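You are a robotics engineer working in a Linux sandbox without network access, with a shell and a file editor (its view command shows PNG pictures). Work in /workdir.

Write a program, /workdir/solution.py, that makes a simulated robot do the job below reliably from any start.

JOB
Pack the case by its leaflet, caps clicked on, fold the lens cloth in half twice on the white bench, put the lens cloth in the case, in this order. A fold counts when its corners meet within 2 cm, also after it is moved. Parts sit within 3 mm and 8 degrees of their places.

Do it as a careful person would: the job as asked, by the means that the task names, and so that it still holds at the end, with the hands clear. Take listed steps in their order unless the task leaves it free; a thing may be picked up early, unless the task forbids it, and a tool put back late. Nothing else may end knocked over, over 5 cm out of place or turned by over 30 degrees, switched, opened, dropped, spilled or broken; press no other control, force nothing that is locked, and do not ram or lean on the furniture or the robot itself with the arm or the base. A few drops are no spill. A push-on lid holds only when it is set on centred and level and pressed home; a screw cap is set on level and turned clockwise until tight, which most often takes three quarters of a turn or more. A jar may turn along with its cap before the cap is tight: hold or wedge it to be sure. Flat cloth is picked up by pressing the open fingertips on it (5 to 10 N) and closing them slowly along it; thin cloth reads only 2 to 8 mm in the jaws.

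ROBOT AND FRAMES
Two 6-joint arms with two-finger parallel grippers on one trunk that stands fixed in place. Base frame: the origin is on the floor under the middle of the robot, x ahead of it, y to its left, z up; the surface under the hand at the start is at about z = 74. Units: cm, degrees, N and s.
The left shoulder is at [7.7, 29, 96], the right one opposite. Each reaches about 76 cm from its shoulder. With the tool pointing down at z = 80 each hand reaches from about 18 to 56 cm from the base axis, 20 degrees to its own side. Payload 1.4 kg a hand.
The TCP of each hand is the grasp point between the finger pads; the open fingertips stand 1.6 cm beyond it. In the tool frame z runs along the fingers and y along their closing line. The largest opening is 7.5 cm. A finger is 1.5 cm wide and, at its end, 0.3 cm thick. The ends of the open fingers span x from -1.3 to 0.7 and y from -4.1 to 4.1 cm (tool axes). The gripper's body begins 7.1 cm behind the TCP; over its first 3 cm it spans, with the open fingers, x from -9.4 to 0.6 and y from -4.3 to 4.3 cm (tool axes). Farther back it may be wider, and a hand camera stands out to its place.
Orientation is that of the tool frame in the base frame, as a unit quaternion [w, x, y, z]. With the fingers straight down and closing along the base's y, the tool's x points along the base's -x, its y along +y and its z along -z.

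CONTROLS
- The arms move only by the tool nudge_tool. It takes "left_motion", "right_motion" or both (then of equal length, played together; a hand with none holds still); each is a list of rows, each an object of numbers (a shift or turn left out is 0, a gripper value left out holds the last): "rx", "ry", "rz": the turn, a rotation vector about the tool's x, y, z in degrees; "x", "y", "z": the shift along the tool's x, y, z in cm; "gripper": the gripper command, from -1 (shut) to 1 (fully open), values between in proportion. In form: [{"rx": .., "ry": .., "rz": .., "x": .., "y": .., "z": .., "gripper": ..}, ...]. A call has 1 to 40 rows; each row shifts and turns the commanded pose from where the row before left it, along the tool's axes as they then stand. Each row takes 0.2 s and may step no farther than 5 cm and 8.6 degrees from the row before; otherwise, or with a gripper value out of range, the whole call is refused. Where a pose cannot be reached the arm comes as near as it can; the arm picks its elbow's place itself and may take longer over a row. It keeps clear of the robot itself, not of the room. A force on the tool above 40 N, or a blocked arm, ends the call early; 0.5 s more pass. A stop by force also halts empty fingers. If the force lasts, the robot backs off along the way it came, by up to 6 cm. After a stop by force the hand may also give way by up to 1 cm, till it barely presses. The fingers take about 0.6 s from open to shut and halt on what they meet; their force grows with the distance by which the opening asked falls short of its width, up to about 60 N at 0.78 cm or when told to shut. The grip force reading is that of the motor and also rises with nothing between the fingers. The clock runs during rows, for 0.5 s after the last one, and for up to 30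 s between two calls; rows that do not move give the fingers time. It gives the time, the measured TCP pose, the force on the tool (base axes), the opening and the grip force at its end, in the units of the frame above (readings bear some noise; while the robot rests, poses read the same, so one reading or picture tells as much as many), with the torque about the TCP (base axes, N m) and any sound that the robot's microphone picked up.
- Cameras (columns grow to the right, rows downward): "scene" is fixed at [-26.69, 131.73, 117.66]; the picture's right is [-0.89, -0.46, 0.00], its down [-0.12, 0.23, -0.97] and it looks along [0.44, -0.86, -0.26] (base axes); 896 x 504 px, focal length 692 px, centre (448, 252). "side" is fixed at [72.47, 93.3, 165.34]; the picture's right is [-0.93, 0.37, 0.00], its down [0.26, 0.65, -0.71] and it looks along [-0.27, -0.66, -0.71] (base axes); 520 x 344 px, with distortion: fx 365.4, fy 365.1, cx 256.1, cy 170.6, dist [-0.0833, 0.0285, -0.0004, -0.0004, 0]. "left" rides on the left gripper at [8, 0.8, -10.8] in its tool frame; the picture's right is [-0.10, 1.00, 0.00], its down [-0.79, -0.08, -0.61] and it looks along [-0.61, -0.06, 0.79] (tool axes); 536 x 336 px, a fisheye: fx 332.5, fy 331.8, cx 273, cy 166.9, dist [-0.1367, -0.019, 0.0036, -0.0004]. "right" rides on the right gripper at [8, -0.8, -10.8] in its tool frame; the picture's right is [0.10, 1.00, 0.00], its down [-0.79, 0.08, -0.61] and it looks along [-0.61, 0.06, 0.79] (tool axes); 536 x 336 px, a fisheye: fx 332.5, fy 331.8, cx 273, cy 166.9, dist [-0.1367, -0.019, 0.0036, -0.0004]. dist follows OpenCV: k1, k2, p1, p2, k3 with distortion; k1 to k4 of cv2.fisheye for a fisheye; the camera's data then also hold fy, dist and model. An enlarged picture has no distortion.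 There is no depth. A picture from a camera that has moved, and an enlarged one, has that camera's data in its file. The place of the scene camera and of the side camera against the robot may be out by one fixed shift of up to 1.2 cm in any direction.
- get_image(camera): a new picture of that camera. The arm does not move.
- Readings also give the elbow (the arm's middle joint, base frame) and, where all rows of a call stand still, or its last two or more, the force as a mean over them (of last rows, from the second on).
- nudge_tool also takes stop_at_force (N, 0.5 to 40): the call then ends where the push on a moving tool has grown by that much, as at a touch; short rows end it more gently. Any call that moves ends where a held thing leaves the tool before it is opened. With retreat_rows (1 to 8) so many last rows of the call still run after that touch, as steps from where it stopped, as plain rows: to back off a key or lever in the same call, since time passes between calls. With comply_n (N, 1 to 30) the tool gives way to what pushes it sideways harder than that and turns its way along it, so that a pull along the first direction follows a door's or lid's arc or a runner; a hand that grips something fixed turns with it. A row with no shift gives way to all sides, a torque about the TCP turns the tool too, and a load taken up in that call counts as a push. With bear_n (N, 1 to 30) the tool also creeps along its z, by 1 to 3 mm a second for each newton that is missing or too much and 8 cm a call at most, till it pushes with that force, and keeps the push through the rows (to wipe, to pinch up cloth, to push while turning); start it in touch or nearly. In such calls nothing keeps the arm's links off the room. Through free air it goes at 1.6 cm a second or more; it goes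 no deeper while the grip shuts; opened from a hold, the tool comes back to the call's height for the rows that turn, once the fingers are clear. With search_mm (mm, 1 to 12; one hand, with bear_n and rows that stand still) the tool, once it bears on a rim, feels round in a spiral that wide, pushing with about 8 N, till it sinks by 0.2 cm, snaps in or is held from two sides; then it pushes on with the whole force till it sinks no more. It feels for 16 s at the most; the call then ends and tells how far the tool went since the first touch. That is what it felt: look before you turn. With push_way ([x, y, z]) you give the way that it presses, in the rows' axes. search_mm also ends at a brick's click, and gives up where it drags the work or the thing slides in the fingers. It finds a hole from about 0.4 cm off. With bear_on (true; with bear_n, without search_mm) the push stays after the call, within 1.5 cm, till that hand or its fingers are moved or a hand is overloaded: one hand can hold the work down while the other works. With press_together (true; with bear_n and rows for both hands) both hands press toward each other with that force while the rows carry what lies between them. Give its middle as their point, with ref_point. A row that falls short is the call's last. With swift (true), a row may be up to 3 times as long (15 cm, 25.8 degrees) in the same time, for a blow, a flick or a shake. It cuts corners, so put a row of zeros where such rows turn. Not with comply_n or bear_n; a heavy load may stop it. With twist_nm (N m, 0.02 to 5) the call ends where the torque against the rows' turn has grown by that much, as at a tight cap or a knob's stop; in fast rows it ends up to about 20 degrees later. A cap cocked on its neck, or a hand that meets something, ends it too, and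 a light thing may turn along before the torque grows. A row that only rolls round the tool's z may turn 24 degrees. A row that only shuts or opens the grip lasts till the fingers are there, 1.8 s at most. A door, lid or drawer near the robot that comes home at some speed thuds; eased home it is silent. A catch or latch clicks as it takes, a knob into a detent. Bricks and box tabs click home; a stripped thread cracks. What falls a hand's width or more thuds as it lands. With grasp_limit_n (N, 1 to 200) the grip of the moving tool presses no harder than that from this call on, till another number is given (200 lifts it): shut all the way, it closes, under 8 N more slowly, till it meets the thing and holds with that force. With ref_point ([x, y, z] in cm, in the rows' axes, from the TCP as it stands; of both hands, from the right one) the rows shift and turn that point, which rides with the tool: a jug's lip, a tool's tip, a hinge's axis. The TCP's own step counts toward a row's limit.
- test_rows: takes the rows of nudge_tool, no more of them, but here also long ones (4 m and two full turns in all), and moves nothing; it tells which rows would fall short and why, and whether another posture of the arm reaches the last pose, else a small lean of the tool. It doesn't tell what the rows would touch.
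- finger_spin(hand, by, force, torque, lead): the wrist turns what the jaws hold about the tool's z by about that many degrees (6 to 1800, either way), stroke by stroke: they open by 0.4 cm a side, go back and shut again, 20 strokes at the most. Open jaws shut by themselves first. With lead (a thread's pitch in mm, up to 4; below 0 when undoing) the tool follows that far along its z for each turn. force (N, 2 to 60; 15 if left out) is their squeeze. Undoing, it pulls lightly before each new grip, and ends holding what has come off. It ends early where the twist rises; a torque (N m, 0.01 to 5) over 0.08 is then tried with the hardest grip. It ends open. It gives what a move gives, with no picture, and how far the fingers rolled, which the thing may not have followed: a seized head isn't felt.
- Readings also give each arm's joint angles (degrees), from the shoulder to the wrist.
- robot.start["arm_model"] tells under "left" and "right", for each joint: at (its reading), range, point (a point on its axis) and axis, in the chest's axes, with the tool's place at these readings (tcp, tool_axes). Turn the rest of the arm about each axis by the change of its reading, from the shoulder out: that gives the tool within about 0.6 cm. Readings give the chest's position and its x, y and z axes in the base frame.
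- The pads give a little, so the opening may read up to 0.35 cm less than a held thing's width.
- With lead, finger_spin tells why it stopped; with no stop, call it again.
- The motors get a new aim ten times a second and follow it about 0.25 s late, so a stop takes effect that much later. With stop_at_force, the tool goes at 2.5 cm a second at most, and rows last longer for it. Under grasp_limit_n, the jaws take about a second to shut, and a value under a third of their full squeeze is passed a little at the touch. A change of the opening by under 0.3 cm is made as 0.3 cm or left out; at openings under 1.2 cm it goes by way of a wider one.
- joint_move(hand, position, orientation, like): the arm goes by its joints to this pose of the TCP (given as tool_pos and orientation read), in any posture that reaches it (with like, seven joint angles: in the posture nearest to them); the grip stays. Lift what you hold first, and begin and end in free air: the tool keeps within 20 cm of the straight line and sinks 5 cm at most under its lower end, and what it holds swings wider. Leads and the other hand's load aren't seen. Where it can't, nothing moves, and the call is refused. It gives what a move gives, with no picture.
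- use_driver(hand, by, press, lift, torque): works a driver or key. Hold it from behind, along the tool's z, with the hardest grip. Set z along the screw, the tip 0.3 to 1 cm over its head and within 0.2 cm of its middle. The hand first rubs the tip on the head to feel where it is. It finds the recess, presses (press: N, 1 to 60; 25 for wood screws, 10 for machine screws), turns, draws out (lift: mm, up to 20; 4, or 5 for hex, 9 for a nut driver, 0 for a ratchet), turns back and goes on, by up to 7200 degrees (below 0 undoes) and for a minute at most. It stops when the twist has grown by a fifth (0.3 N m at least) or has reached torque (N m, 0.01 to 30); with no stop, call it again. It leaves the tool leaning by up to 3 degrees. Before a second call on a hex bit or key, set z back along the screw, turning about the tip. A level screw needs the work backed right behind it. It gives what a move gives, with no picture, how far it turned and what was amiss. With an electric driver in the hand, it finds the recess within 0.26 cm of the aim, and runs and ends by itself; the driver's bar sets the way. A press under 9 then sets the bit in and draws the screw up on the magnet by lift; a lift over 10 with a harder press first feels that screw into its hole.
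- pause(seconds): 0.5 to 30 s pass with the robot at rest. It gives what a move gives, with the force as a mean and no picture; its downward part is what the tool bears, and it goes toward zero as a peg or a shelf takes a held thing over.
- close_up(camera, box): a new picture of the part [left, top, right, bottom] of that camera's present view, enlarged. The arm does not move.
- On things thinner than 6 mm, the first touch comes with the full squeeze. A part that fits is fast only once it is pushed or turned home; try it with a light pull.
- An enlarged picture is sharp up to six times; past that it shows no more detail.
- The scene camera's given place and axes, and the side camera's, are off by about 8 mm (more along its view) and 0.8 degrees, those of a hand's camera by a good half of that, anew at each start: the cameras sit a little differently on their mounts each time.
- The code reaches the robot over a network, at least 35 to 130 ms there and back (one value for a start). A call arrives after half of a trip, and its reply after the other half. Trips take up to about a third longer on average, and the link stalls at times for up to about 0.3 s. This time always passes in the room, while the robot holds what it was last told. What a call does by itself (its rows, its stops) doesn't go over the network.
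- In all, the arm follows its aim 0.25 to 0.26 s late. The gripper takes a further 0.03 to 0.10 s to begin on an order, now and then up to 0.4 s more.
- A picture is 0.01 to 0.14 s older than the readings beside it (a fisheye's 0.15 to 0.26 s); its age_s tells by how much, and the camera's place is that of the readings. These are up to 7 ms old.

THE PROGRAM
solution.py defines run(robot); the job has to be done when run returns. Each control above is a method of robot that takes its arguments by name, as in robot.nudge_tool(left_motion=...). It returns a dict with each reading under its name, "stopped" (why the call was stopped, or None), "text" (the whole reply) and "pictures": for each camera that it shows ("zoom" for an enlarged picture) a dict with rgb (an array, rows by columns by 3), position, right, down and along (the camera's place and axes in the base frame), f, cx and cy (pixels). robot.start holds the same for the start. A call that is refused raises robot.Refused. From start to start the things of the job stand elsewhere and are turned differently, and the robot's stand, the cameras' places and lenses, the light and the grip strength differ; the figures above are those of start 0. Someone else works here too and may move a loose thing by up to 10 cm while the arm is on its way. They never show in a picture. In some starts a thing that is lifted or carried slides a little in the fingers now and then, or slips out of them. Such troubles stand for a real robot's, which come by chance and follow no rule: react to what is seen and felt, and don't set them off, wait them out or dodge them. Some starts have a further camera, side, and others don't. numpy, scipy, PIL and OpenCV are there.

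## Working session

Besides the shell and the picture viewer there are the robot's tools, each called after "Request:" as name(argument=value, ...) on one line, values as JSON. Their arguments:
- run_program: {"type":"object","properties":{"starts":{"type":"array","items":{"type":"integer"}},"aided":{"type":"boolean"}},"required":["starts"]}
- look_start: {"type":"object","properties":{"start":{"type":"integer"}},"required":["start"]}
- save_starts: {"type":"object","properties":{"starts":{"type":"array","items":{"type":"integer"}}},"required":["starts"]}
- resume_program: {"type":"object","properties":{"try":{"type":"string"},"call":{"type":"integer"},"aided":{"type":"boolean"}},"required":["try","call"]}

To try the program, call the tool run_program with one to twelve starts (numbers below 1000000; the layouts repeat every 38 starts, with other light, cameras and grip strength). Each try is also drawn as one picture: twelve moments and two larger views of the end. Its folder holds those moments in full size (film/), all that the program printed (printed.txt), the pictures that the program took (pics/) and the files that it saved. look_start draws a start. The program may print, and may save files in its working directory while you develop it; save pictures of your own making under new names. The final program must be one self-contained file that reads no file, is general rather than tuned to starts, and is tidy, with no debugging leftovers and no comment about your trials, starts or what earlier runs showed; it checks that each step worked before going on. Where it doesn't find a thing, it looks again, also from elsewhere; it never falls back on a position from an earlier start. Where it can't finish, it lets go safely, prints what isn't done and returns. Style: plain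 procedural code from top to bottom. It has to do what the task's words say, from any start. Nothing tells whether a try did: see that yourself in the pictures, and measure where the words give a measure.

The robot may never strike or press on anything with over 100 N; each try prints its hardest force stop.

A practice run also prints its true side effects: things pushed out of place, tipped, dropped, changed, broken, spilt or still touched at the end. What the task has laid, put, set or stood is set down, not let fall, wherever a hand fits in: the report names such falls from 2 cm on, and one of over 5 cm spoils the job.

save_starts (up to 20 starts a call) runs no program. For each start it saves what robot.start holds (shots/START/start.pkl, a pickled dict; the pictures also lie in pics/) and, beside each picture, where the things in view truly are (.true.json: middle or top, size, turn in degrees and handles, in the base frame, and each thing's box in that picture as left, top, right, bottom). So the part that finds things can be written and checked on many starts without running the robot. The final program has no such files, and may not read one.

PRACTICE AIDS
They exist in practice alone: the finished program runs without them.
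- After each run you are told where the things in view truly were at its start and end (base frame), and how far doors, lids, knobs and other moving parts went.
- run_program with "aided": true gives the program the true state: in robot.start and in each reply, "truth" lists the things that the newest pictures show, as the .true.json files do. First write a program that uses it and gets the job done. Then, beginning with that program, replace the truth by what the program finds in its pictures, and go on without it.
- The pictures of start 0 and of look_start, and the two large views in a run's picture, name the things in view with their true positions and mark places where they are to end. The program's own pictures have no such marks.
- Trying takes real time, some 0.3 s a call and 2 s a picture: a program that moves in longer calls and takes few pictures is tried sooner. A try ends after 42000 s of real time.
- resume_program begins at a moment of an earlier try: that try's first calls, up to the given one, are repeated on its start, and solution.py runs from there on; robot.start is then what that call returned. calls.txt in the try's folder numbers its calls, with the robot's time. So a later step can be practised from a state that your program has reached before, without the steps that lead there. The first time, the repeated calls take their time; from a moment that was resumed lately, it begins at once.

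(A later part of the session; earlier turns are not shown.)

```bash
cd /workdir/dev; cat p5.py p6.py; cat dbg.py y4.py x31.py cx.py rx.py y0.py y2.py
```

```text
# ---------------------------------------------------------------- planning the packing

ORDER = ('loupe', 'tin', 'blower', 'brush', 'cleaner', 'swab tube', 'tin cap', 'swab cap', 'cleaner cap')
# For each cap: the part it closes, the height of its seat on that part and the height of the neck's top.
CAP = {'tin cap': ('tin', 2.37, 3.2), 'swab cap': ('swab tube', 5.92, 6.86), 'cleaner cap': ('cleaner', 6.04, 7.04)}
# For each part: the radius where it is held, heights of the fingertips over its foot, and the squeeze (N).
HOLD = {'loupe': (1.8, (2.0,), 35), 'tin': (2.3, (1.5,), 35), 'blower': (2.25, (2.3, 3.0), 14),
        'brush': (1.1, (2.2, 3.0), 30), 'cleaner': (1.68, (2.6, 3.9), 30), 'swab tube': (1.28, (2.8, 4.1), 22),
        'tin cap': (2.4, (.2,), 22), 'swab cap': (1.39, (.25,), 22), 'cleaner cap': (1.44, (.5, 1.1), 22)}
PITCHES = (-42, -34, -10, 0, 10, 20, 28, 35, 41, 46, 50, 54, 58)
TURNS = np.array([twist([0, 0, 0, 0, 0, yaw]) for yaw in range(-180, 180, 10)])
EYE = np.array([8, 0, -10.8])       # the hand's camera in the tool frame


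def goal_of(name):
    """Where a part belongs."""
    if name in CAP:
        return goal_of(CAP[name][0]) @ shift(z=CAP[name][1])
    return W['scene']['case'] @ shift(*POCKET[name][:2], CASE_FLOOR)


def hold_of(name, tip, pitch):
    """The tool's pose in the frame of a part that it holds with its fingertips at this height."""
    s, c = np.sin(np.radians(pitch)), np.cos(np.radians(pitch))
    return tool([-(.9 if name in CAP or name == 'tin' else .5) * s, 0, tip + 1.6 * c + .75 * abs(s)], 0, pitch)


def hold_costs(hand, name, hold, frames, spare):
    """For each pose of the part, the least cost at which the hand holds it so, and the index of the turn for that."""
    poses = np.array(frames)[:, None] @ TURNS @ hold
    room = np.minimum(joint_room(hand, poses), joint_room(hand, shift(z=4) @ poses) + 2)
    cost = np.where((room > 0) & (poses[..., 2, 2] < -.45),
                    1.2 * np.exp(-room / 6) + .001 * abs(joints_for(hand, poses)[..., 5]), np.inf)
    fine = np.isfinite(cost)
    if fine.any():
        body = np.vstack([hand_points(2 * HOLD[name][0] + spare), [(11.5, y, -21) for y in (-3.5, 0, 3.5)]])
        sight = placed_points(poses[fine], np.outer(np.linspace(.25, 1, 7), EYE - [0, 0, 4]))
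        cost[fine] += (crowding(placed_points(poses[fine], body), [name])
                       + .6 * (floor_under(sight, 0, [name]) > sight[..., 2]).any(1))
    return cost.min(1), cost.argmin(1)


def free_stands(name):
    """Poses in which the part could stand on the bench for a while."""
    places = apply(W['scene']['case'], grid_points(np.arange(-26, 7, 4), np.arange(-30, 27, 4), 0))
    return [shift(*p) for p in places[(floor_under(places, 5.5, [name]) == BENCH) & (places[:, 0] > W['front'] + 4)]
            if not len(W['cloth']) or cv2.pointPolygonTest(np.float32(W['cloth']), tuple(p[:2]), True) < -4]


def plan_move(name):
    """The hand, its hold, and the part's pose at both ends of the move: to its place, or to a stand on the way there."""
    holds = [(hand, hold_of(name, tip, pitch), .05 * (hand != W['active']) + (pitch - 12) ** 2 / 5000 + tip / 20)
             for hand in SIDE for tip in HOLD[name][1] for pitch in PITCHES]
    start, goal, extra = W['scene'][name], goal_of(name), np.array([h[2] for h in holds])

    def costs(frames, spare):
        return map(np.array, zip(*(hold_costs(hand, name, hold, frames, spare) for hand, hold, _ in holds)))

    (leave, leave_turn), (arrive, arrive_turn) = costs([start], 1.6), costs([goal], .7)
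    i = (leave[:, 0] + arrive[:, 0] + extra).argmin()
    cost, end = leave[i, 0] + arrive[i, 0], goal @ TURNS[arrive_turn[i, 0]]
    stands = free_stands(name) if cost > leave.min() + arrive.min() + .6 else []
    if stands:
        pause, pause_turn = costs(stands, 1.6)
        first, second = pause + leave + extra[:, None], pause + arrive + extra[:, None]
        k = (first.min(0) + second.min(0)).argmin()
        j, last = first[:, k].argmin(), second[:, k].argmin()
        by_stand = max(leave[j, 0], pause[j, k]) + max(arrive[last, 0], pause[last, k]) + .3
        if by_stand < cost:
            i, cost, end = j, by_stand, stands[k] @ TURNS[pause_turn[j, k]]
    if cost > 12:
        raise Trouble('no hand can bring the %s to its place' % name)
    return *holds[i][:2], start @ TURNS[leave_turn[i, 0]], end


def plan_stand(hand, name):
    """The best pose in which to stand the part on the bench as it is held now."""
    stands = free_stands(name)
    if not stands:
        raise Trouble('there is no room to set the %s down' % name)
    cost, turn = hold_costs(hand, name, inv(W['grip']), stands, 1.6)
    k = (cost + norm(np.array(stands)[:, :3, 3] - tool_now(hand)[:3, 3]) / 50).argmin()
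    return stands[k] @ TURNS[turn[k]]


# ---------------------------------------------------------------- packing

IN_FINGERS = np.array([.6, .25, .6, 2, 6, .001])
IN_CASE = np.array([.3, .3, .3, 6, 6, .001])


def look_at(hand, name, around=3):
    """A picture and a close look at a part."""
    view, half = look(hand), height_of(name) / 2
    return [view, close_look(view, apply(W['scene'][name], [0, 0, half - .5]), half + around)]


def watch(hand, name, held=()):
    """Views of a part from the hand and, if the case shows how they go together, one from the parked hand."""
    views = look_at(hand, name)
    if align(views, held):
        far = look_at(OTHER[hand], name, 8)
        for view in far:
            view['other hand'] = views[0]['tool'], opening(hand)
        if align(far):
            return views + far[1:]
    return views


def find_again(name):
    """Seeks a part that is not where it was thought to be: first near there, then all over the bench."""
    places, views = ground_places(), []
    regions = [places[norm(places - W['lost'][name]) < 15]] if name in W['lost'] else []
    for region, looks in zip(regions + [places], (3, 6) if regions else (7,)):
        targets = region[::1 + len(region) // 150] + [0, 0, 2]
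        need = np.ones(len(targets))
        for k in range(looks):
            hand, T, worth = best_view(SIDE, targets, need)
            use(hand)
            travel(hand, T, FULL_OPEN)
            views.append(look(hand))
            align(views[-1:])
            need = need * (1 - .8 * worth)
            found = search_part(views[-3:], name, region) if k else None
            if found is not None:
                W['scene'][name] = found
                return
    raise Trouble('the %s is not to be found' % name)


def lose(name):
    if name in W['scene']:
        W['lost'][name] = np.r_[W['scene'].pop(name)[:2, 3], BENCH]


def holds(hand, name):
    return W['squeeze'][hand] < 200 and -1.5 < opening(hand) - 2 * HOLD[name][0] < .8 and opening(hand) > .5


def pick(hand, name, hold):
    """Takes a part with the hold and lifts it a little; tells whether it was there and came along."""
    width, planned = 2 * HOLD[name][0] + 2, W['scene'][name]
    above = planned @ hold @ shift(z=-np.clip((height_of(name) + 2.8 - hold[2, 3]) / -hold[2, 2], 5, 9))
    cloud = apply(above, hand_points(width))
    travel(hand, shift(z=np.clip((floor_under(cloud, 1.2) + 1.2 - cloud[:, 2]).max(), 0, 8)) @ above, width)
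    for rise, spread in ((1.0, .8), (0, .3)):
        spread = [spread, spread, .2, .001, .001, .001] if planned[2, 2] > .9999 else [spread] * 3 + [4, 4, .001]
        seen = see_part(look_at(hand, name), name, [W['scene'][name]], spread)
        if seen is None or norm(seen[:3, 3] - planned[:3, 3]) > 2:
            return False
        W['scene'][name], T = seen, shift(z=rise) @ seen @ hold
        if rise:
            travel(hand, T)
        else:
            glide(hand, T, .5)
        settle(hand, T, within=(.3, .3, .3, 3, 3, 5) if rise else (.12, .12, .12, 1.2, 1.2, 5))
    note(('down', hand, name))
    W['grip'] = inv(tool_now(hand)) @ seen
    W['grip'][1, 3] = 0
    W['squeeze'][hand] = HOLD[name][2]
    set_fingers(hand, [0, 0])
    if holds(hand, name):
        glide(hand, shift(z=2) @ tool_now(hand), .5)
    note(('up', hand, name))
    return holds(hand, name)


def see_held(hand, name, goal):
    """Finds how the part lies in the fingers. Gives its goal, moved by the arm's present error."""
    if not holds(hand, name):
        raise Trouble('the %s slipped from the fingers' % name)
    W['scene'][name] = tool_now(hand) @ W['grip']
    views = watch(hand, name, [name])
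    pads = views[0]['tool'] @ shift(z=1)
    guesses = [pads @ twist([0, 0, 0, 0, swing, 0]) @ inv(pads) @ W['scene'][name] @ shift(z=-slip)
               for swing in (0, 20, -20, 40, -40) for slip in (0, 1)]
    seen = see_part(views, name, guesses, IN_FINGERS / (1 if len(views) > 2 else 4))
    if seen is None:
        raise Trouble('the %s is not seen in the fingers' % name)
    W['scene'][name], W['grip'] = seen, inv(views[0]['tool']) @ seen
    if name in CAP and goal[2, 3] > BENCH:
        base = see_part(views, CAP[name][0], [goal_of(CAP[name][0])], [.06, .06, .03, 1.5, 1.5, .001])
        goal = goal if base is None else pose(goal[:3, :3], apply(base, [0, 0, CAP[name][1]]))
    note(('held', name, seen, goal, len(views)))
    return tool_now(hand) @ inv(views[0]['tool']) @ goal


def carry(hand, name, goal):
    """Brings the held part to a pose in free air."""
    travel(hand, goal @ inv(W['grip']), load=(name, apply(W['grip'], part_points(name))))


def hover(hand, goal, rise, within):
    """Brings the held part over the goal: first up or across, then down."""
    miss = miss_of(hand, shift(z=rise) @ goal, W['grip'])
    if norm(miss[:2]) > .3 and abs(miss[2]) > .3:
        corner = shift(*-miss[:2], rise) if miss[2] > 0 else shift(z=rise - miss[2])
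        settle(hand, corner @ goal, W['grip'], (.25, .25, .3, 4, 4, 8), 4)
    if miss[2] < -.8:
        glide(hand, shift(z=rise + .2) @ goal @ inv(W['grip']), .5)
    settle(hand, shift(z=rise) @ goal, W['grip'], (within, within, .2, 1.5, 1.5, 6))


def press(hand, grip, force):
    """Pushes the frame grip straight down with the force: each joint leads by its share of the load."""
    now = tool_now(hand)
    lever = np.degrees(jacobian(hand, joints_for(hand, now), shift(*(now @ grip)[:3, 3]))[2]) / 100
    lead = -force * lever / STIFFNESS
    start, end = joints_for(hand, W['command'][hand]), read_joints(hand) + W['sag'][hand] + lead + SLACK * np.tanh(lead)
    return send({hand: [start + (end - start) * k for k in (.34, .67, 1, 1)]})


def insert(hand, name, place):
    """Sets the held part into its pocket or onto its neck, and sees that it has gone in straight."""
    entry = CAP[name][2] - CAP[name][1] if name in CAP else FOAM_TOP - CASE_FLOOR
    over = height_of(CAP[name][0]) - CAP[name][1] if name in CAP else entry
    first = W['grip']
    carry(hand, name, shift(z=over + 2) @ place)
    goal = see_held(hand, name, place)
    hover(hand, goal, over + .7, .2)
    for aside in ((0, 0), (0, 0), (-.15, 0), (.15, 0), (0, .15), (0, -.15)):
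        for k in range(4):
            slid = between(inv(first), inv(W['grip']))
            if norm(slid[:3]) > 1.8 or norm(slid[3:]) > 15:
                raise Trouble('the %s has slid in the fingers' % name)
            hover(hand, goal @ shift(*aside), entry + .4, .07)
            goal = see_held(hand, name, place)
            miss = miss_of(hand, goal @ shift(*aside), W['grip'])
            if norm(miss[:2]) < .1 + .02 * k and norm(miss[3:5]) < 3:
                break
        glide(hand, shift(z=-.3) @ goal @ shift(*aside) @ inv(W['grip']), .3)
        goal = see_held(hand, name, place)
        miss = miss_of(hand, goal, W['grip'])
        note(('in', name, miss))
        if -miss[2] < entry - .45 and norm(miss[:2]) < .35 and norm(miss[3:5]) < 6:
            return
        glide(hand, shift(z=entry + .7 + miss[2]) @ tool_now(hand), .5)
        goal = see_held(hand, name, place)
    raise Trouble('the %s does not go in' % name)


def click_on(hand, name):
    """Presses a held cap harder and harder till it snaps on."""
    W['squeeze'][hand] = 35
    set_fingers(hand, [0])
    for force in range(4, 33, 4):
        if 'snap' in W['heard'] or not press(hand, W['grip'], force):
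            break
    note(('clicked', name, force, W['heard']))
    if 'snap' in W['heard']:
        W['clicked'].add(name)


def set_down(hand, name, place):
    """Stands the held part on the bench."""
    carry(hand, name, shift(z=2) @ place)
    try:
        place = see_held(hand, name, place)
    except Trouble:
        if not holds(hand, name):
            raise
    hover(hand, place, .7, .5)
    glide(hand, shift(z=-.6) @ place @ inv(W['grip']), .3)
    W['scene'][name] = shift(*(tool_now(hand) @ W['grip'])[:2, 3], BENCH)


def let_go(hand, name):
    """Eases the arm, opens the fingers as far as there is room and lifts them off the part."""
    press(hand, np.eye(4), 0)
    T, widths = tool_now(hand), 2 * HOLD[name][0] + np.array([.9, 1.4, 2])
    costs = np.array([crowding(apply(T, hand_points(width)), [name]) for width in widths])
    set_fingers(hand, [widths[costs <= costs[0] + .1].max()] * 2)
    W['squeeze'][hand] = 200
    glide(hand, T @ shift(z=-np.clip((W['scene'][name][2, 3] + height_of(name) + 2.5 - T[2, 3]) / -T[2, 2], 5, 8)), 1)


def seated(name):
    if name not in W['scene'] or name in CAP and name not in W['clicked']:
        return False
    off = between(goal_of(name), W['scene'][name])
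    return norm(off[:2]) < .4 and abs(off[2]) < .25 and norm(off[3:5]) < 6.5


def review(hand, name):
    """Looks whether the part just put in, and those before it, sit in their places."""
    W['scene'][name] = goal_of(name)
    views = watch(hand, name)
    for other in ORDER:
        if other == name or seated(other) or other in W['clicked'] and other not in W['scene']:
            goal = goal_of(other)
            _, share, count, _ = fit(views, other, goal, IN_CASE / 6, (.15, .1))
            note(('review', other, share, count))
            W['scene'][other] = goal
            if other == name or share < .6 and count > 60:
                guesses = [goal @ twist([0, 0, rise, *tilt * direction(way), 0])
                           for rise, tilt in ((.7, 20), (1, 45)) for way in range(0, 360, 60)]
                seen = see_part(views, other, [goal, goal @ shift(z=1.3)] + guesses, IN_CASE)
                note(('seat', other, seen))
                if seen is None:
                    lose(other)
                else:
                    W['scene'][other] = seen


def move_part(name):
    """Takes a part to its place or nearer to it. If that goes amiss, it is stood on the bench or sought anew."""
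    for cap in W['clicked']:
        if CAP[cap][0] == name:
            W['scene'].pop(cap, None)
    hand, hold, W['scene'][name], end = plan_move(name)
    use(hand)
    W['heard'], there = '', True
    try:
        there = pick(hand, name, hold)
        if there and end[2, 3] > BENCH:
            insert(hand, name, end)
            if name in CAP:
                click_on(hand, name)
        elif there:
            set_down(hand, name, end)
    except Trouble:
        note(('trouble',))
        there = holds(hand, name)
        if there:
            end = plan_stand(hand, name)
            set_down(hand, name, end)
        elif W['squeeze'][hand] < 200:
            W['scene'][name] = tool_now(hand) @ W['grip']
    let_go(hand, name)
    if not there:
        lose(name)
    elif end[2, 3] > BENCH:
        review(hand, name)


def pack_case():
    """Puts the parts in and the caps on, in the leaflet's order, till all are seen in their places."""
    tries = dict.fromkeys(ORDER, 0)
    while not all(map(seated, ORDER)):
        name = next(name for name in ORDER if not seated(name))
        tries[name] += 1
        if tries[name] > 10:
            raise Trouble('the %s does not get into its place' % name)
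        if name in W['scene']:
            move_part(name)
        else:
            find_again(name)




import pickle,os,time,traceback,inspect,sys
np.set_printoptions(precision=2,suppress=True,linewidth=180)
LOG=open('log.txt','w');VIEWS=[];CALLS=[]
def log(*a): print(*a,file=LOG,flush=True)
def begin(robot):
    W.update({'robot':robot,'reply':robot.start,'scene':{},'offset':{h:np.zeros(6) for h in SIDE},'drift':{h:np.zeros(3) for h in SIDE},'mount':{h:np.eye(4) for h in SIDE},'command':{},'sag':{h:np.zeros(6) for h in SIDE},'squeeze':{h:200 for h in SIDE},'heard':'','whites':{h:[] for h in SIDE},'open view':{},'active':None,'lost':{},'clicked':set(),'cloth':[],'front':20})
def pack_view(v):
    v={k:a for k,a in v.items() if k not in('free','hulls')};v['image']=cv2.imencode('.jpg',(v['image']*v['white']).round().astype(np.uint8),[cv2.IMWRITE_JPEG_QUALITY,96,cv2.IMWRITE_JPEG_SAMPLING_FACTOR,cv2.IMWRITE_JPEG_SAMPLING_FACTOR_444])[1];return v
def who(k=2): return sys._getframe(k).f_code.co_name
_make_view=make_view
def make_view(*a):
    v=_make_view(*a);v['id']=len(VIEWS);v['scene']=dict(W['scene']);v['n']=len(CALLS);VIEWS.append(pack_view(v));CALLS.append(None);return v
_call=call
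def call(tool_name,**a):
    r=_call(tool_name,**a);CALLS.append({k:v for k,v in r.items() if k not in('pictures','truth')})
    extra=[l for l in r['text'].split('\n') if l.strip() and not l.startswith(('left_','right_','chest','time_s','left joints allow','right joints allow','stops so far'))]
    if r['stopped'] or extra: log('   !',len(CALLS),r['stopped'],' '.join(extra)[:200])
    return r
def dump():
    pickle.dump((VIEWS,{k:W[k] for k in W if k in('scene','offset','mount','drift','cloth','front','whites','clicked','lost','sag')},CALLS),open('d.pkl','wb'))
NAMES={'polish tin':'tin','eye loupe':'loupe','lens brush':'brush','dust blower':'blower','swab tube':'swab tube','lens cleaner':'cleaner','cleaner cap':'cleaner cap','swab cap':'swab cap','polish cap':'tin cap','blue case':'case','lens cloth':'cloth'}
TRUE={};HELD={}
_call2=call
def call(tool_name,**a):
    r=_call2(tool_name,**a);now={NAMES[t['name']]:(np.array(t['centre']),t.get('tilt',0)) for t in r.get('truth',[]) if t['name'] in NAMES}
    CALLS[-1].update(true=now,sag=dict(W['sag']))
    for n,(c,tilt) in now.items():
        if n in TRUE and not(n==HELD.get('n') and min(W['squeeze'].values())<200) and (n!='cloth' and (norm(c-TRUE[n][0])>.45 or abs(tilt-TRUE[n][1])>5) or n=='cloth' and norm(c-TRUE[n][0])>1 and 'floor' not in W): log('  MOVED',len(CALLS),n,TRUE[n][0],c,tilt,who(4),who(5))
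    TRUE.update(now);return r
_send=send
def send(*a,**k):
    ok=_send(*a,**k);CALLS[-1]['command']=dict(W['command']);CALLS[-1]['by']=who(2)+' '+who(3);return ok
_fit=fit;SH={}
def fit(views,name,guess,spread,reaches):
    r=_fit(views,name,guess,spread,reaches)
    if who()=='see_part':
        SH[name]=SH.get(name,[])+[round(r[1],2)]
        if who(3)=='pick': log(f'  fit v{views[0].get("id")} {r[1]:.2f} {r[2]}',between(guess,r[0])[:3])
    return r
_plan_move=plan_move
def plan_move(name):
    r=_plan_move(name);HELD['n']=name;log(len(CALLS),W['reply']['time_s'],'PLAN',name,r[0],'pitch',heading(r[1])[1].round(),'z',r[1][2,3].round(1),heading(r[2]@r[1]).round(),heading(r[3]@r[1]).round(),'' if r[3][2,3]>74 else r[3][:2,3]);return r
def err(name,T):
    return (apply(T,[0,0,height_of(name)/2])-W['scene']['case'][:3,3]-(TRUE[name][0]-TRUE['case'][0]+[0,0,1.2])) if name in TRUE and 'case' in TRUE else np.zeros(3)
def tiltof(T): return round(np.degrees(np.arccos(min(T[2,2],1))))
_note0=note
def note(tag):
    k=tag[0]
    if k=='held':
        _,name,seen,goal,n=tag;log(f'  held c{len(CALLS)} v{len(VIEWS)-1} n{n}',*SH.pop(name,[])[:4],between(goal,seen)[:3],between(goal,seen)[3:5].round(),'err',err(name,seen),'tilt',TRUE.get(name,[0,0])[1],'grip',between(inv(HELD['g']),inv(W['grip']))[[0,2,4]].round(1))
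    elif k in('down','up'):
        _,hand,name=tag;G=W['scene'][name]
        if k=='up': W['scene'][name]=tool_now(hand)@W['grip'];HELD['g']=W['grip']
        r=fit(look_at(hand,name),name,W['scene'][name],[.3,.3,.2,.001,.001,.001],(.8,.5,.3,.15,.1));log(' ',k,round(r[1],2),between(W['scene'][name],r[0])[:3],opening(hand));W['scene'][name]=G;SH.pop(name,0)
    elif k=='in': log('  IN',tag[2][2].round(2))
    elif k=='clicked': log(' ',*tag)
    elif k=='review':
        if tag[2]<.7: log('  review',tag[1],round(tag[2],2),tag[3])
    elif k=='seat': log(f'  seat v{len(VIEWS)-1}',tag[1],*SH.pop(tag[1],[])[-14:],*((between(goal_of(tag[1]),tag[2])[:5],'err',err(tag[1],tag[2]),TRUE.get(tag[1],[0,0])[1]) if tag[2] is not None else ['LOST']))
    elif k=='trouble': log('  TROUBLE',traceback.format_exc().split('\n')[-2])
    else: _note0(tag)
SEAT={'tin':76.1,'loupe':76.3,'brush':78.3,'blower':79.1,'swab tube':77.9,'cleaner':78.6,'tin cap':77.5,'swab cap':81.2,'cleaner cap':82.0}
def verdict():
    T={}
    for cam in ('scene','left','right'): T.update({NAMES[t['name']]:t for t in W['robot'].get_image(camera=cam).get('truth',[]) if t['name'] in NAMES})
    if 'case' not in T: return
    C=pose(rot([0,0,T['case']['yaw']+90]),T['case']['centre']);bad=[]
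    for n in ORDER:
        c,tilt=(np.array(T[n]['centre']),T[n]['tilt']) if n in T else TRUE[n];d=apply(inv(C),c)[:2]-POCKET[CAP[n][0] if n in CAP else n][:2]
        if norm(d)>.35 or abs(c[2]-SEAT[n])>.15 or tilt>5: bad.append((n,d.round(1).tolist(),round(float(c[2]-SEAT[n]),1),tilt))
    print('PACK',bad or 'OK');log('PACK',bad or 'OK')
def run(robot):
    begin(robot)
    try:
        views=survey();W['front']=find_front(views);W['cloth']=cloth_outline(views)[0]
        pack_case()
    except Exception: log(traceback.format_exc());print('FAILED',traceback.format_exc()[-100:])
    verdict();dump()
import glob
START=int(os.getcwd().split('start')[-1]) if 'start' in os.getcwd() else 0
def save(tag,im): cv2.imwrite(f'z{len(glob.glob("z*.png")):02d}_{tag}.png',im)
def true_cloth(tag=None,pic=False):
    r=W['robot'].get_image(camera='scene');t=[t for t in r.get('truth',[]) if t['name']=='lens cloth']
    if not t: return None
    c=np.array(t[0]['own_corners'])
    if tag: log(tag,c.round(1).tolist(),'open',t[0]['lies_open'],'top',t[0]['top_z'],'gaps',np.array([norm(c[i]-c[i-1]) for i in range(4)]).round(1))
    if pic:
        p=r['pictures']['scene'];e=np.r_[c.mean(0)[:2],79]-p['position'];u=p['cx']+p['f']*(e@p['right'])/(e@p['along']);v=p['cy']+p['f']*(e@p['down'])/(e@p['along']);u=int(np.clip(u,130,766));v=int(np.clip(v,80,424))
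        save(tag,W['robot'].close_up(camera='scene',box=[u-130,v-80,u+130,v+80])['pictures']['zoom']['rgb'][...,::-1])
    return c
def shot(tag,hand):
    v=look(hand);save(tag+hand[0],(v['image']*v['white']).clip(0,255).astype(np.uint8)[:,60:480,::-1]);return v
def topdump(tag,views,outline):
    im,seen=top_view(views);im=(im[...,::-1]*190).clip(0,255).astype(np.uint8);c=outline.mean(0);i,j=int((c[0]-10)/CELL),int((c[1]+55)/CELL)
    im=np.pad(im,((90,90),(90,90),(0,0)))[i+20:i+160,j+20:j+160][::-1,::-1];save(tag,cv2.resize(im,None,fx=2,fy=2))
    R=rectangle(outline);log(tag,'rect',R[0],np.array(R[1:]),len(views))
def spread(tag,pic=False):
    c=true_cloth(None if not pic else tag,pic);d=norm(c[:,None]-c[None]);log('  ',tag,'adj',np.array([d[i,i-1] for i in range(4)]).round(1),'diag',round(d[0,2],1),round(d[1,3],1),'mean',c.mean(0).round(1));return c
def resume(robot,run):
    begin(robot);_,S,_=pickle.load(open(f'/workdir/runs/{run}/d.pkl','rb'));W.update(S);W['front']=W['scene']['case'][0,3]-28.3
    for h in SIDE: anchor(h,read_pose(h))
    for h in SIDE:
        W['open view'][h]=look(h)
def state(tag,hands=SIDE,pic=False):
    true_cloth(tag,pic);log('   tips',*[fingertips(h) for h in hands],*[opening(h) for h in hands],*[np.array(W['reply'][h+'_wrist_force']) for h in hands])
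def note(tag): pass
FR={};H=['left']
def uv(tag,pic=False):
    r=true_cloth();c=r[:,:2]-FR['o'];d=norm(r[:,None]-r[None])
    if pic: scenepic(tag,(r.mean(0)+fingertips(H[0]))/2)
    t=fingertips(H[0]);log(f'{tag:8s} u',(c@FR['u']).round(1),'v',(c@FR['v']).round(1),'z',(r[:,2]-74).round(1),'max',d.max().round(1),'w',opening(H[0]),'tip',np.r_[(t[:2]-FR['o'])@np.c_[FR['u'],FR['v']],t[2]-74].round(1));return r
def scenepic(tag,at,cam=None,half=(110,95)):
    cam=cam or ('side' if 'side' in W['robot'].start.get('pictures',{}) and 0 else 'scene')
    p=W['robot'].get_image(camera=cam)['pictures'][cam];e=at-p['position'];u=p['cx']+p['f']*(e@p['right'])/(e@p['along']);v=p['cy']+p['f']*(e@p['down'])/(e@p['along']);h,w=p['rgb'].shape[:2];a,b=half;u=int(np.clip(u,a,w-a));v=int(np.clip(v,b,h-b))
    save(tag,W['robot'].close_up(camera=cam,box=[u-a,v-b,u+a,v+b])['pictures']['zoom']['rgb'][...,::-1])
def zoom(tag,r=7,back=2,hand=None):
    hand=hand or H[0];v=look(hand);z=close_look(v,apply(tool_now(hand),[back,0,1.0]),r);save(tag,(z['image']*z['white']).clip(0,255).astype(np.uint8)[...,::-1])
def touch(hand,down,force):
    glide(hand,shift(z=1.2)@down,1.5);settle(hand,shift(z=1.2)@down,within=(.2,.2,.4,.7,.7,3));glide(hand,shift(z=-.2)@down,.4);bear_down(hand,force);W['squeeze'][hand]=200
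def sweep(hand,C,widths,offsets):
    return send({hand:[joints_for(hand,shift(*o)@C) for o in offsets]},widths)
FR={};H=['right'];V={};MOCK=os.getcwd().startswith('/tmp/mock')
def uv(tag,pic=False):
    r=true_cloth()
    if r is None: log(tag,'no truth');return
    c=r[:,:2]-r[:,:2].mean(0);d=norm(r[:,None]-r[None]);u=FR['u'];v=FR['v']
    if FR.get('follow'): u=unit(fingertips(W['active'])[:2]-r[:,:2].mean(0));v=np.array([-u[1],u[0]]);tag+=' %4d'%bearing(u)
    if pic: scenepic(tag,r.mean(0)+[0,0,5 if r[:,2].mean()>76 else 2],half=(90,80))
    log(f'{tag:12s} u',(c@u).round(1),'v',(c@v).round(1),'z',(r[:,2]-74).round(1),'max',d.max().round(1) if d.max()<15 else np.array([d[0,3],d[1,2]]).round(1),'w',opening('left'),opening('right'),len(CALLS));return r
def note(tag):
    if type(tag)==tuple:
        if tag[0] in('fold','drag','cost') or tag[0]=='pair' and tag[1]>6: log(*tag)
    elif 'u' in FR:
        if tag in('pinched','step15','rel','nipped','dragged','left'): uv(tag)
        if tag=='pinched' and FR.get('second'): zoom('E',7,0,'left')
        if tag=='nipped': zoom('O',8,0,W['active'])
def vary(downs): return downs
def packet(P,tag,hand='left'):
    o,views=see_cloth(hand,P);Q=rectangle(o,P[1]);topdump(tag,views,o)
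    return P if MOCK else Q
```

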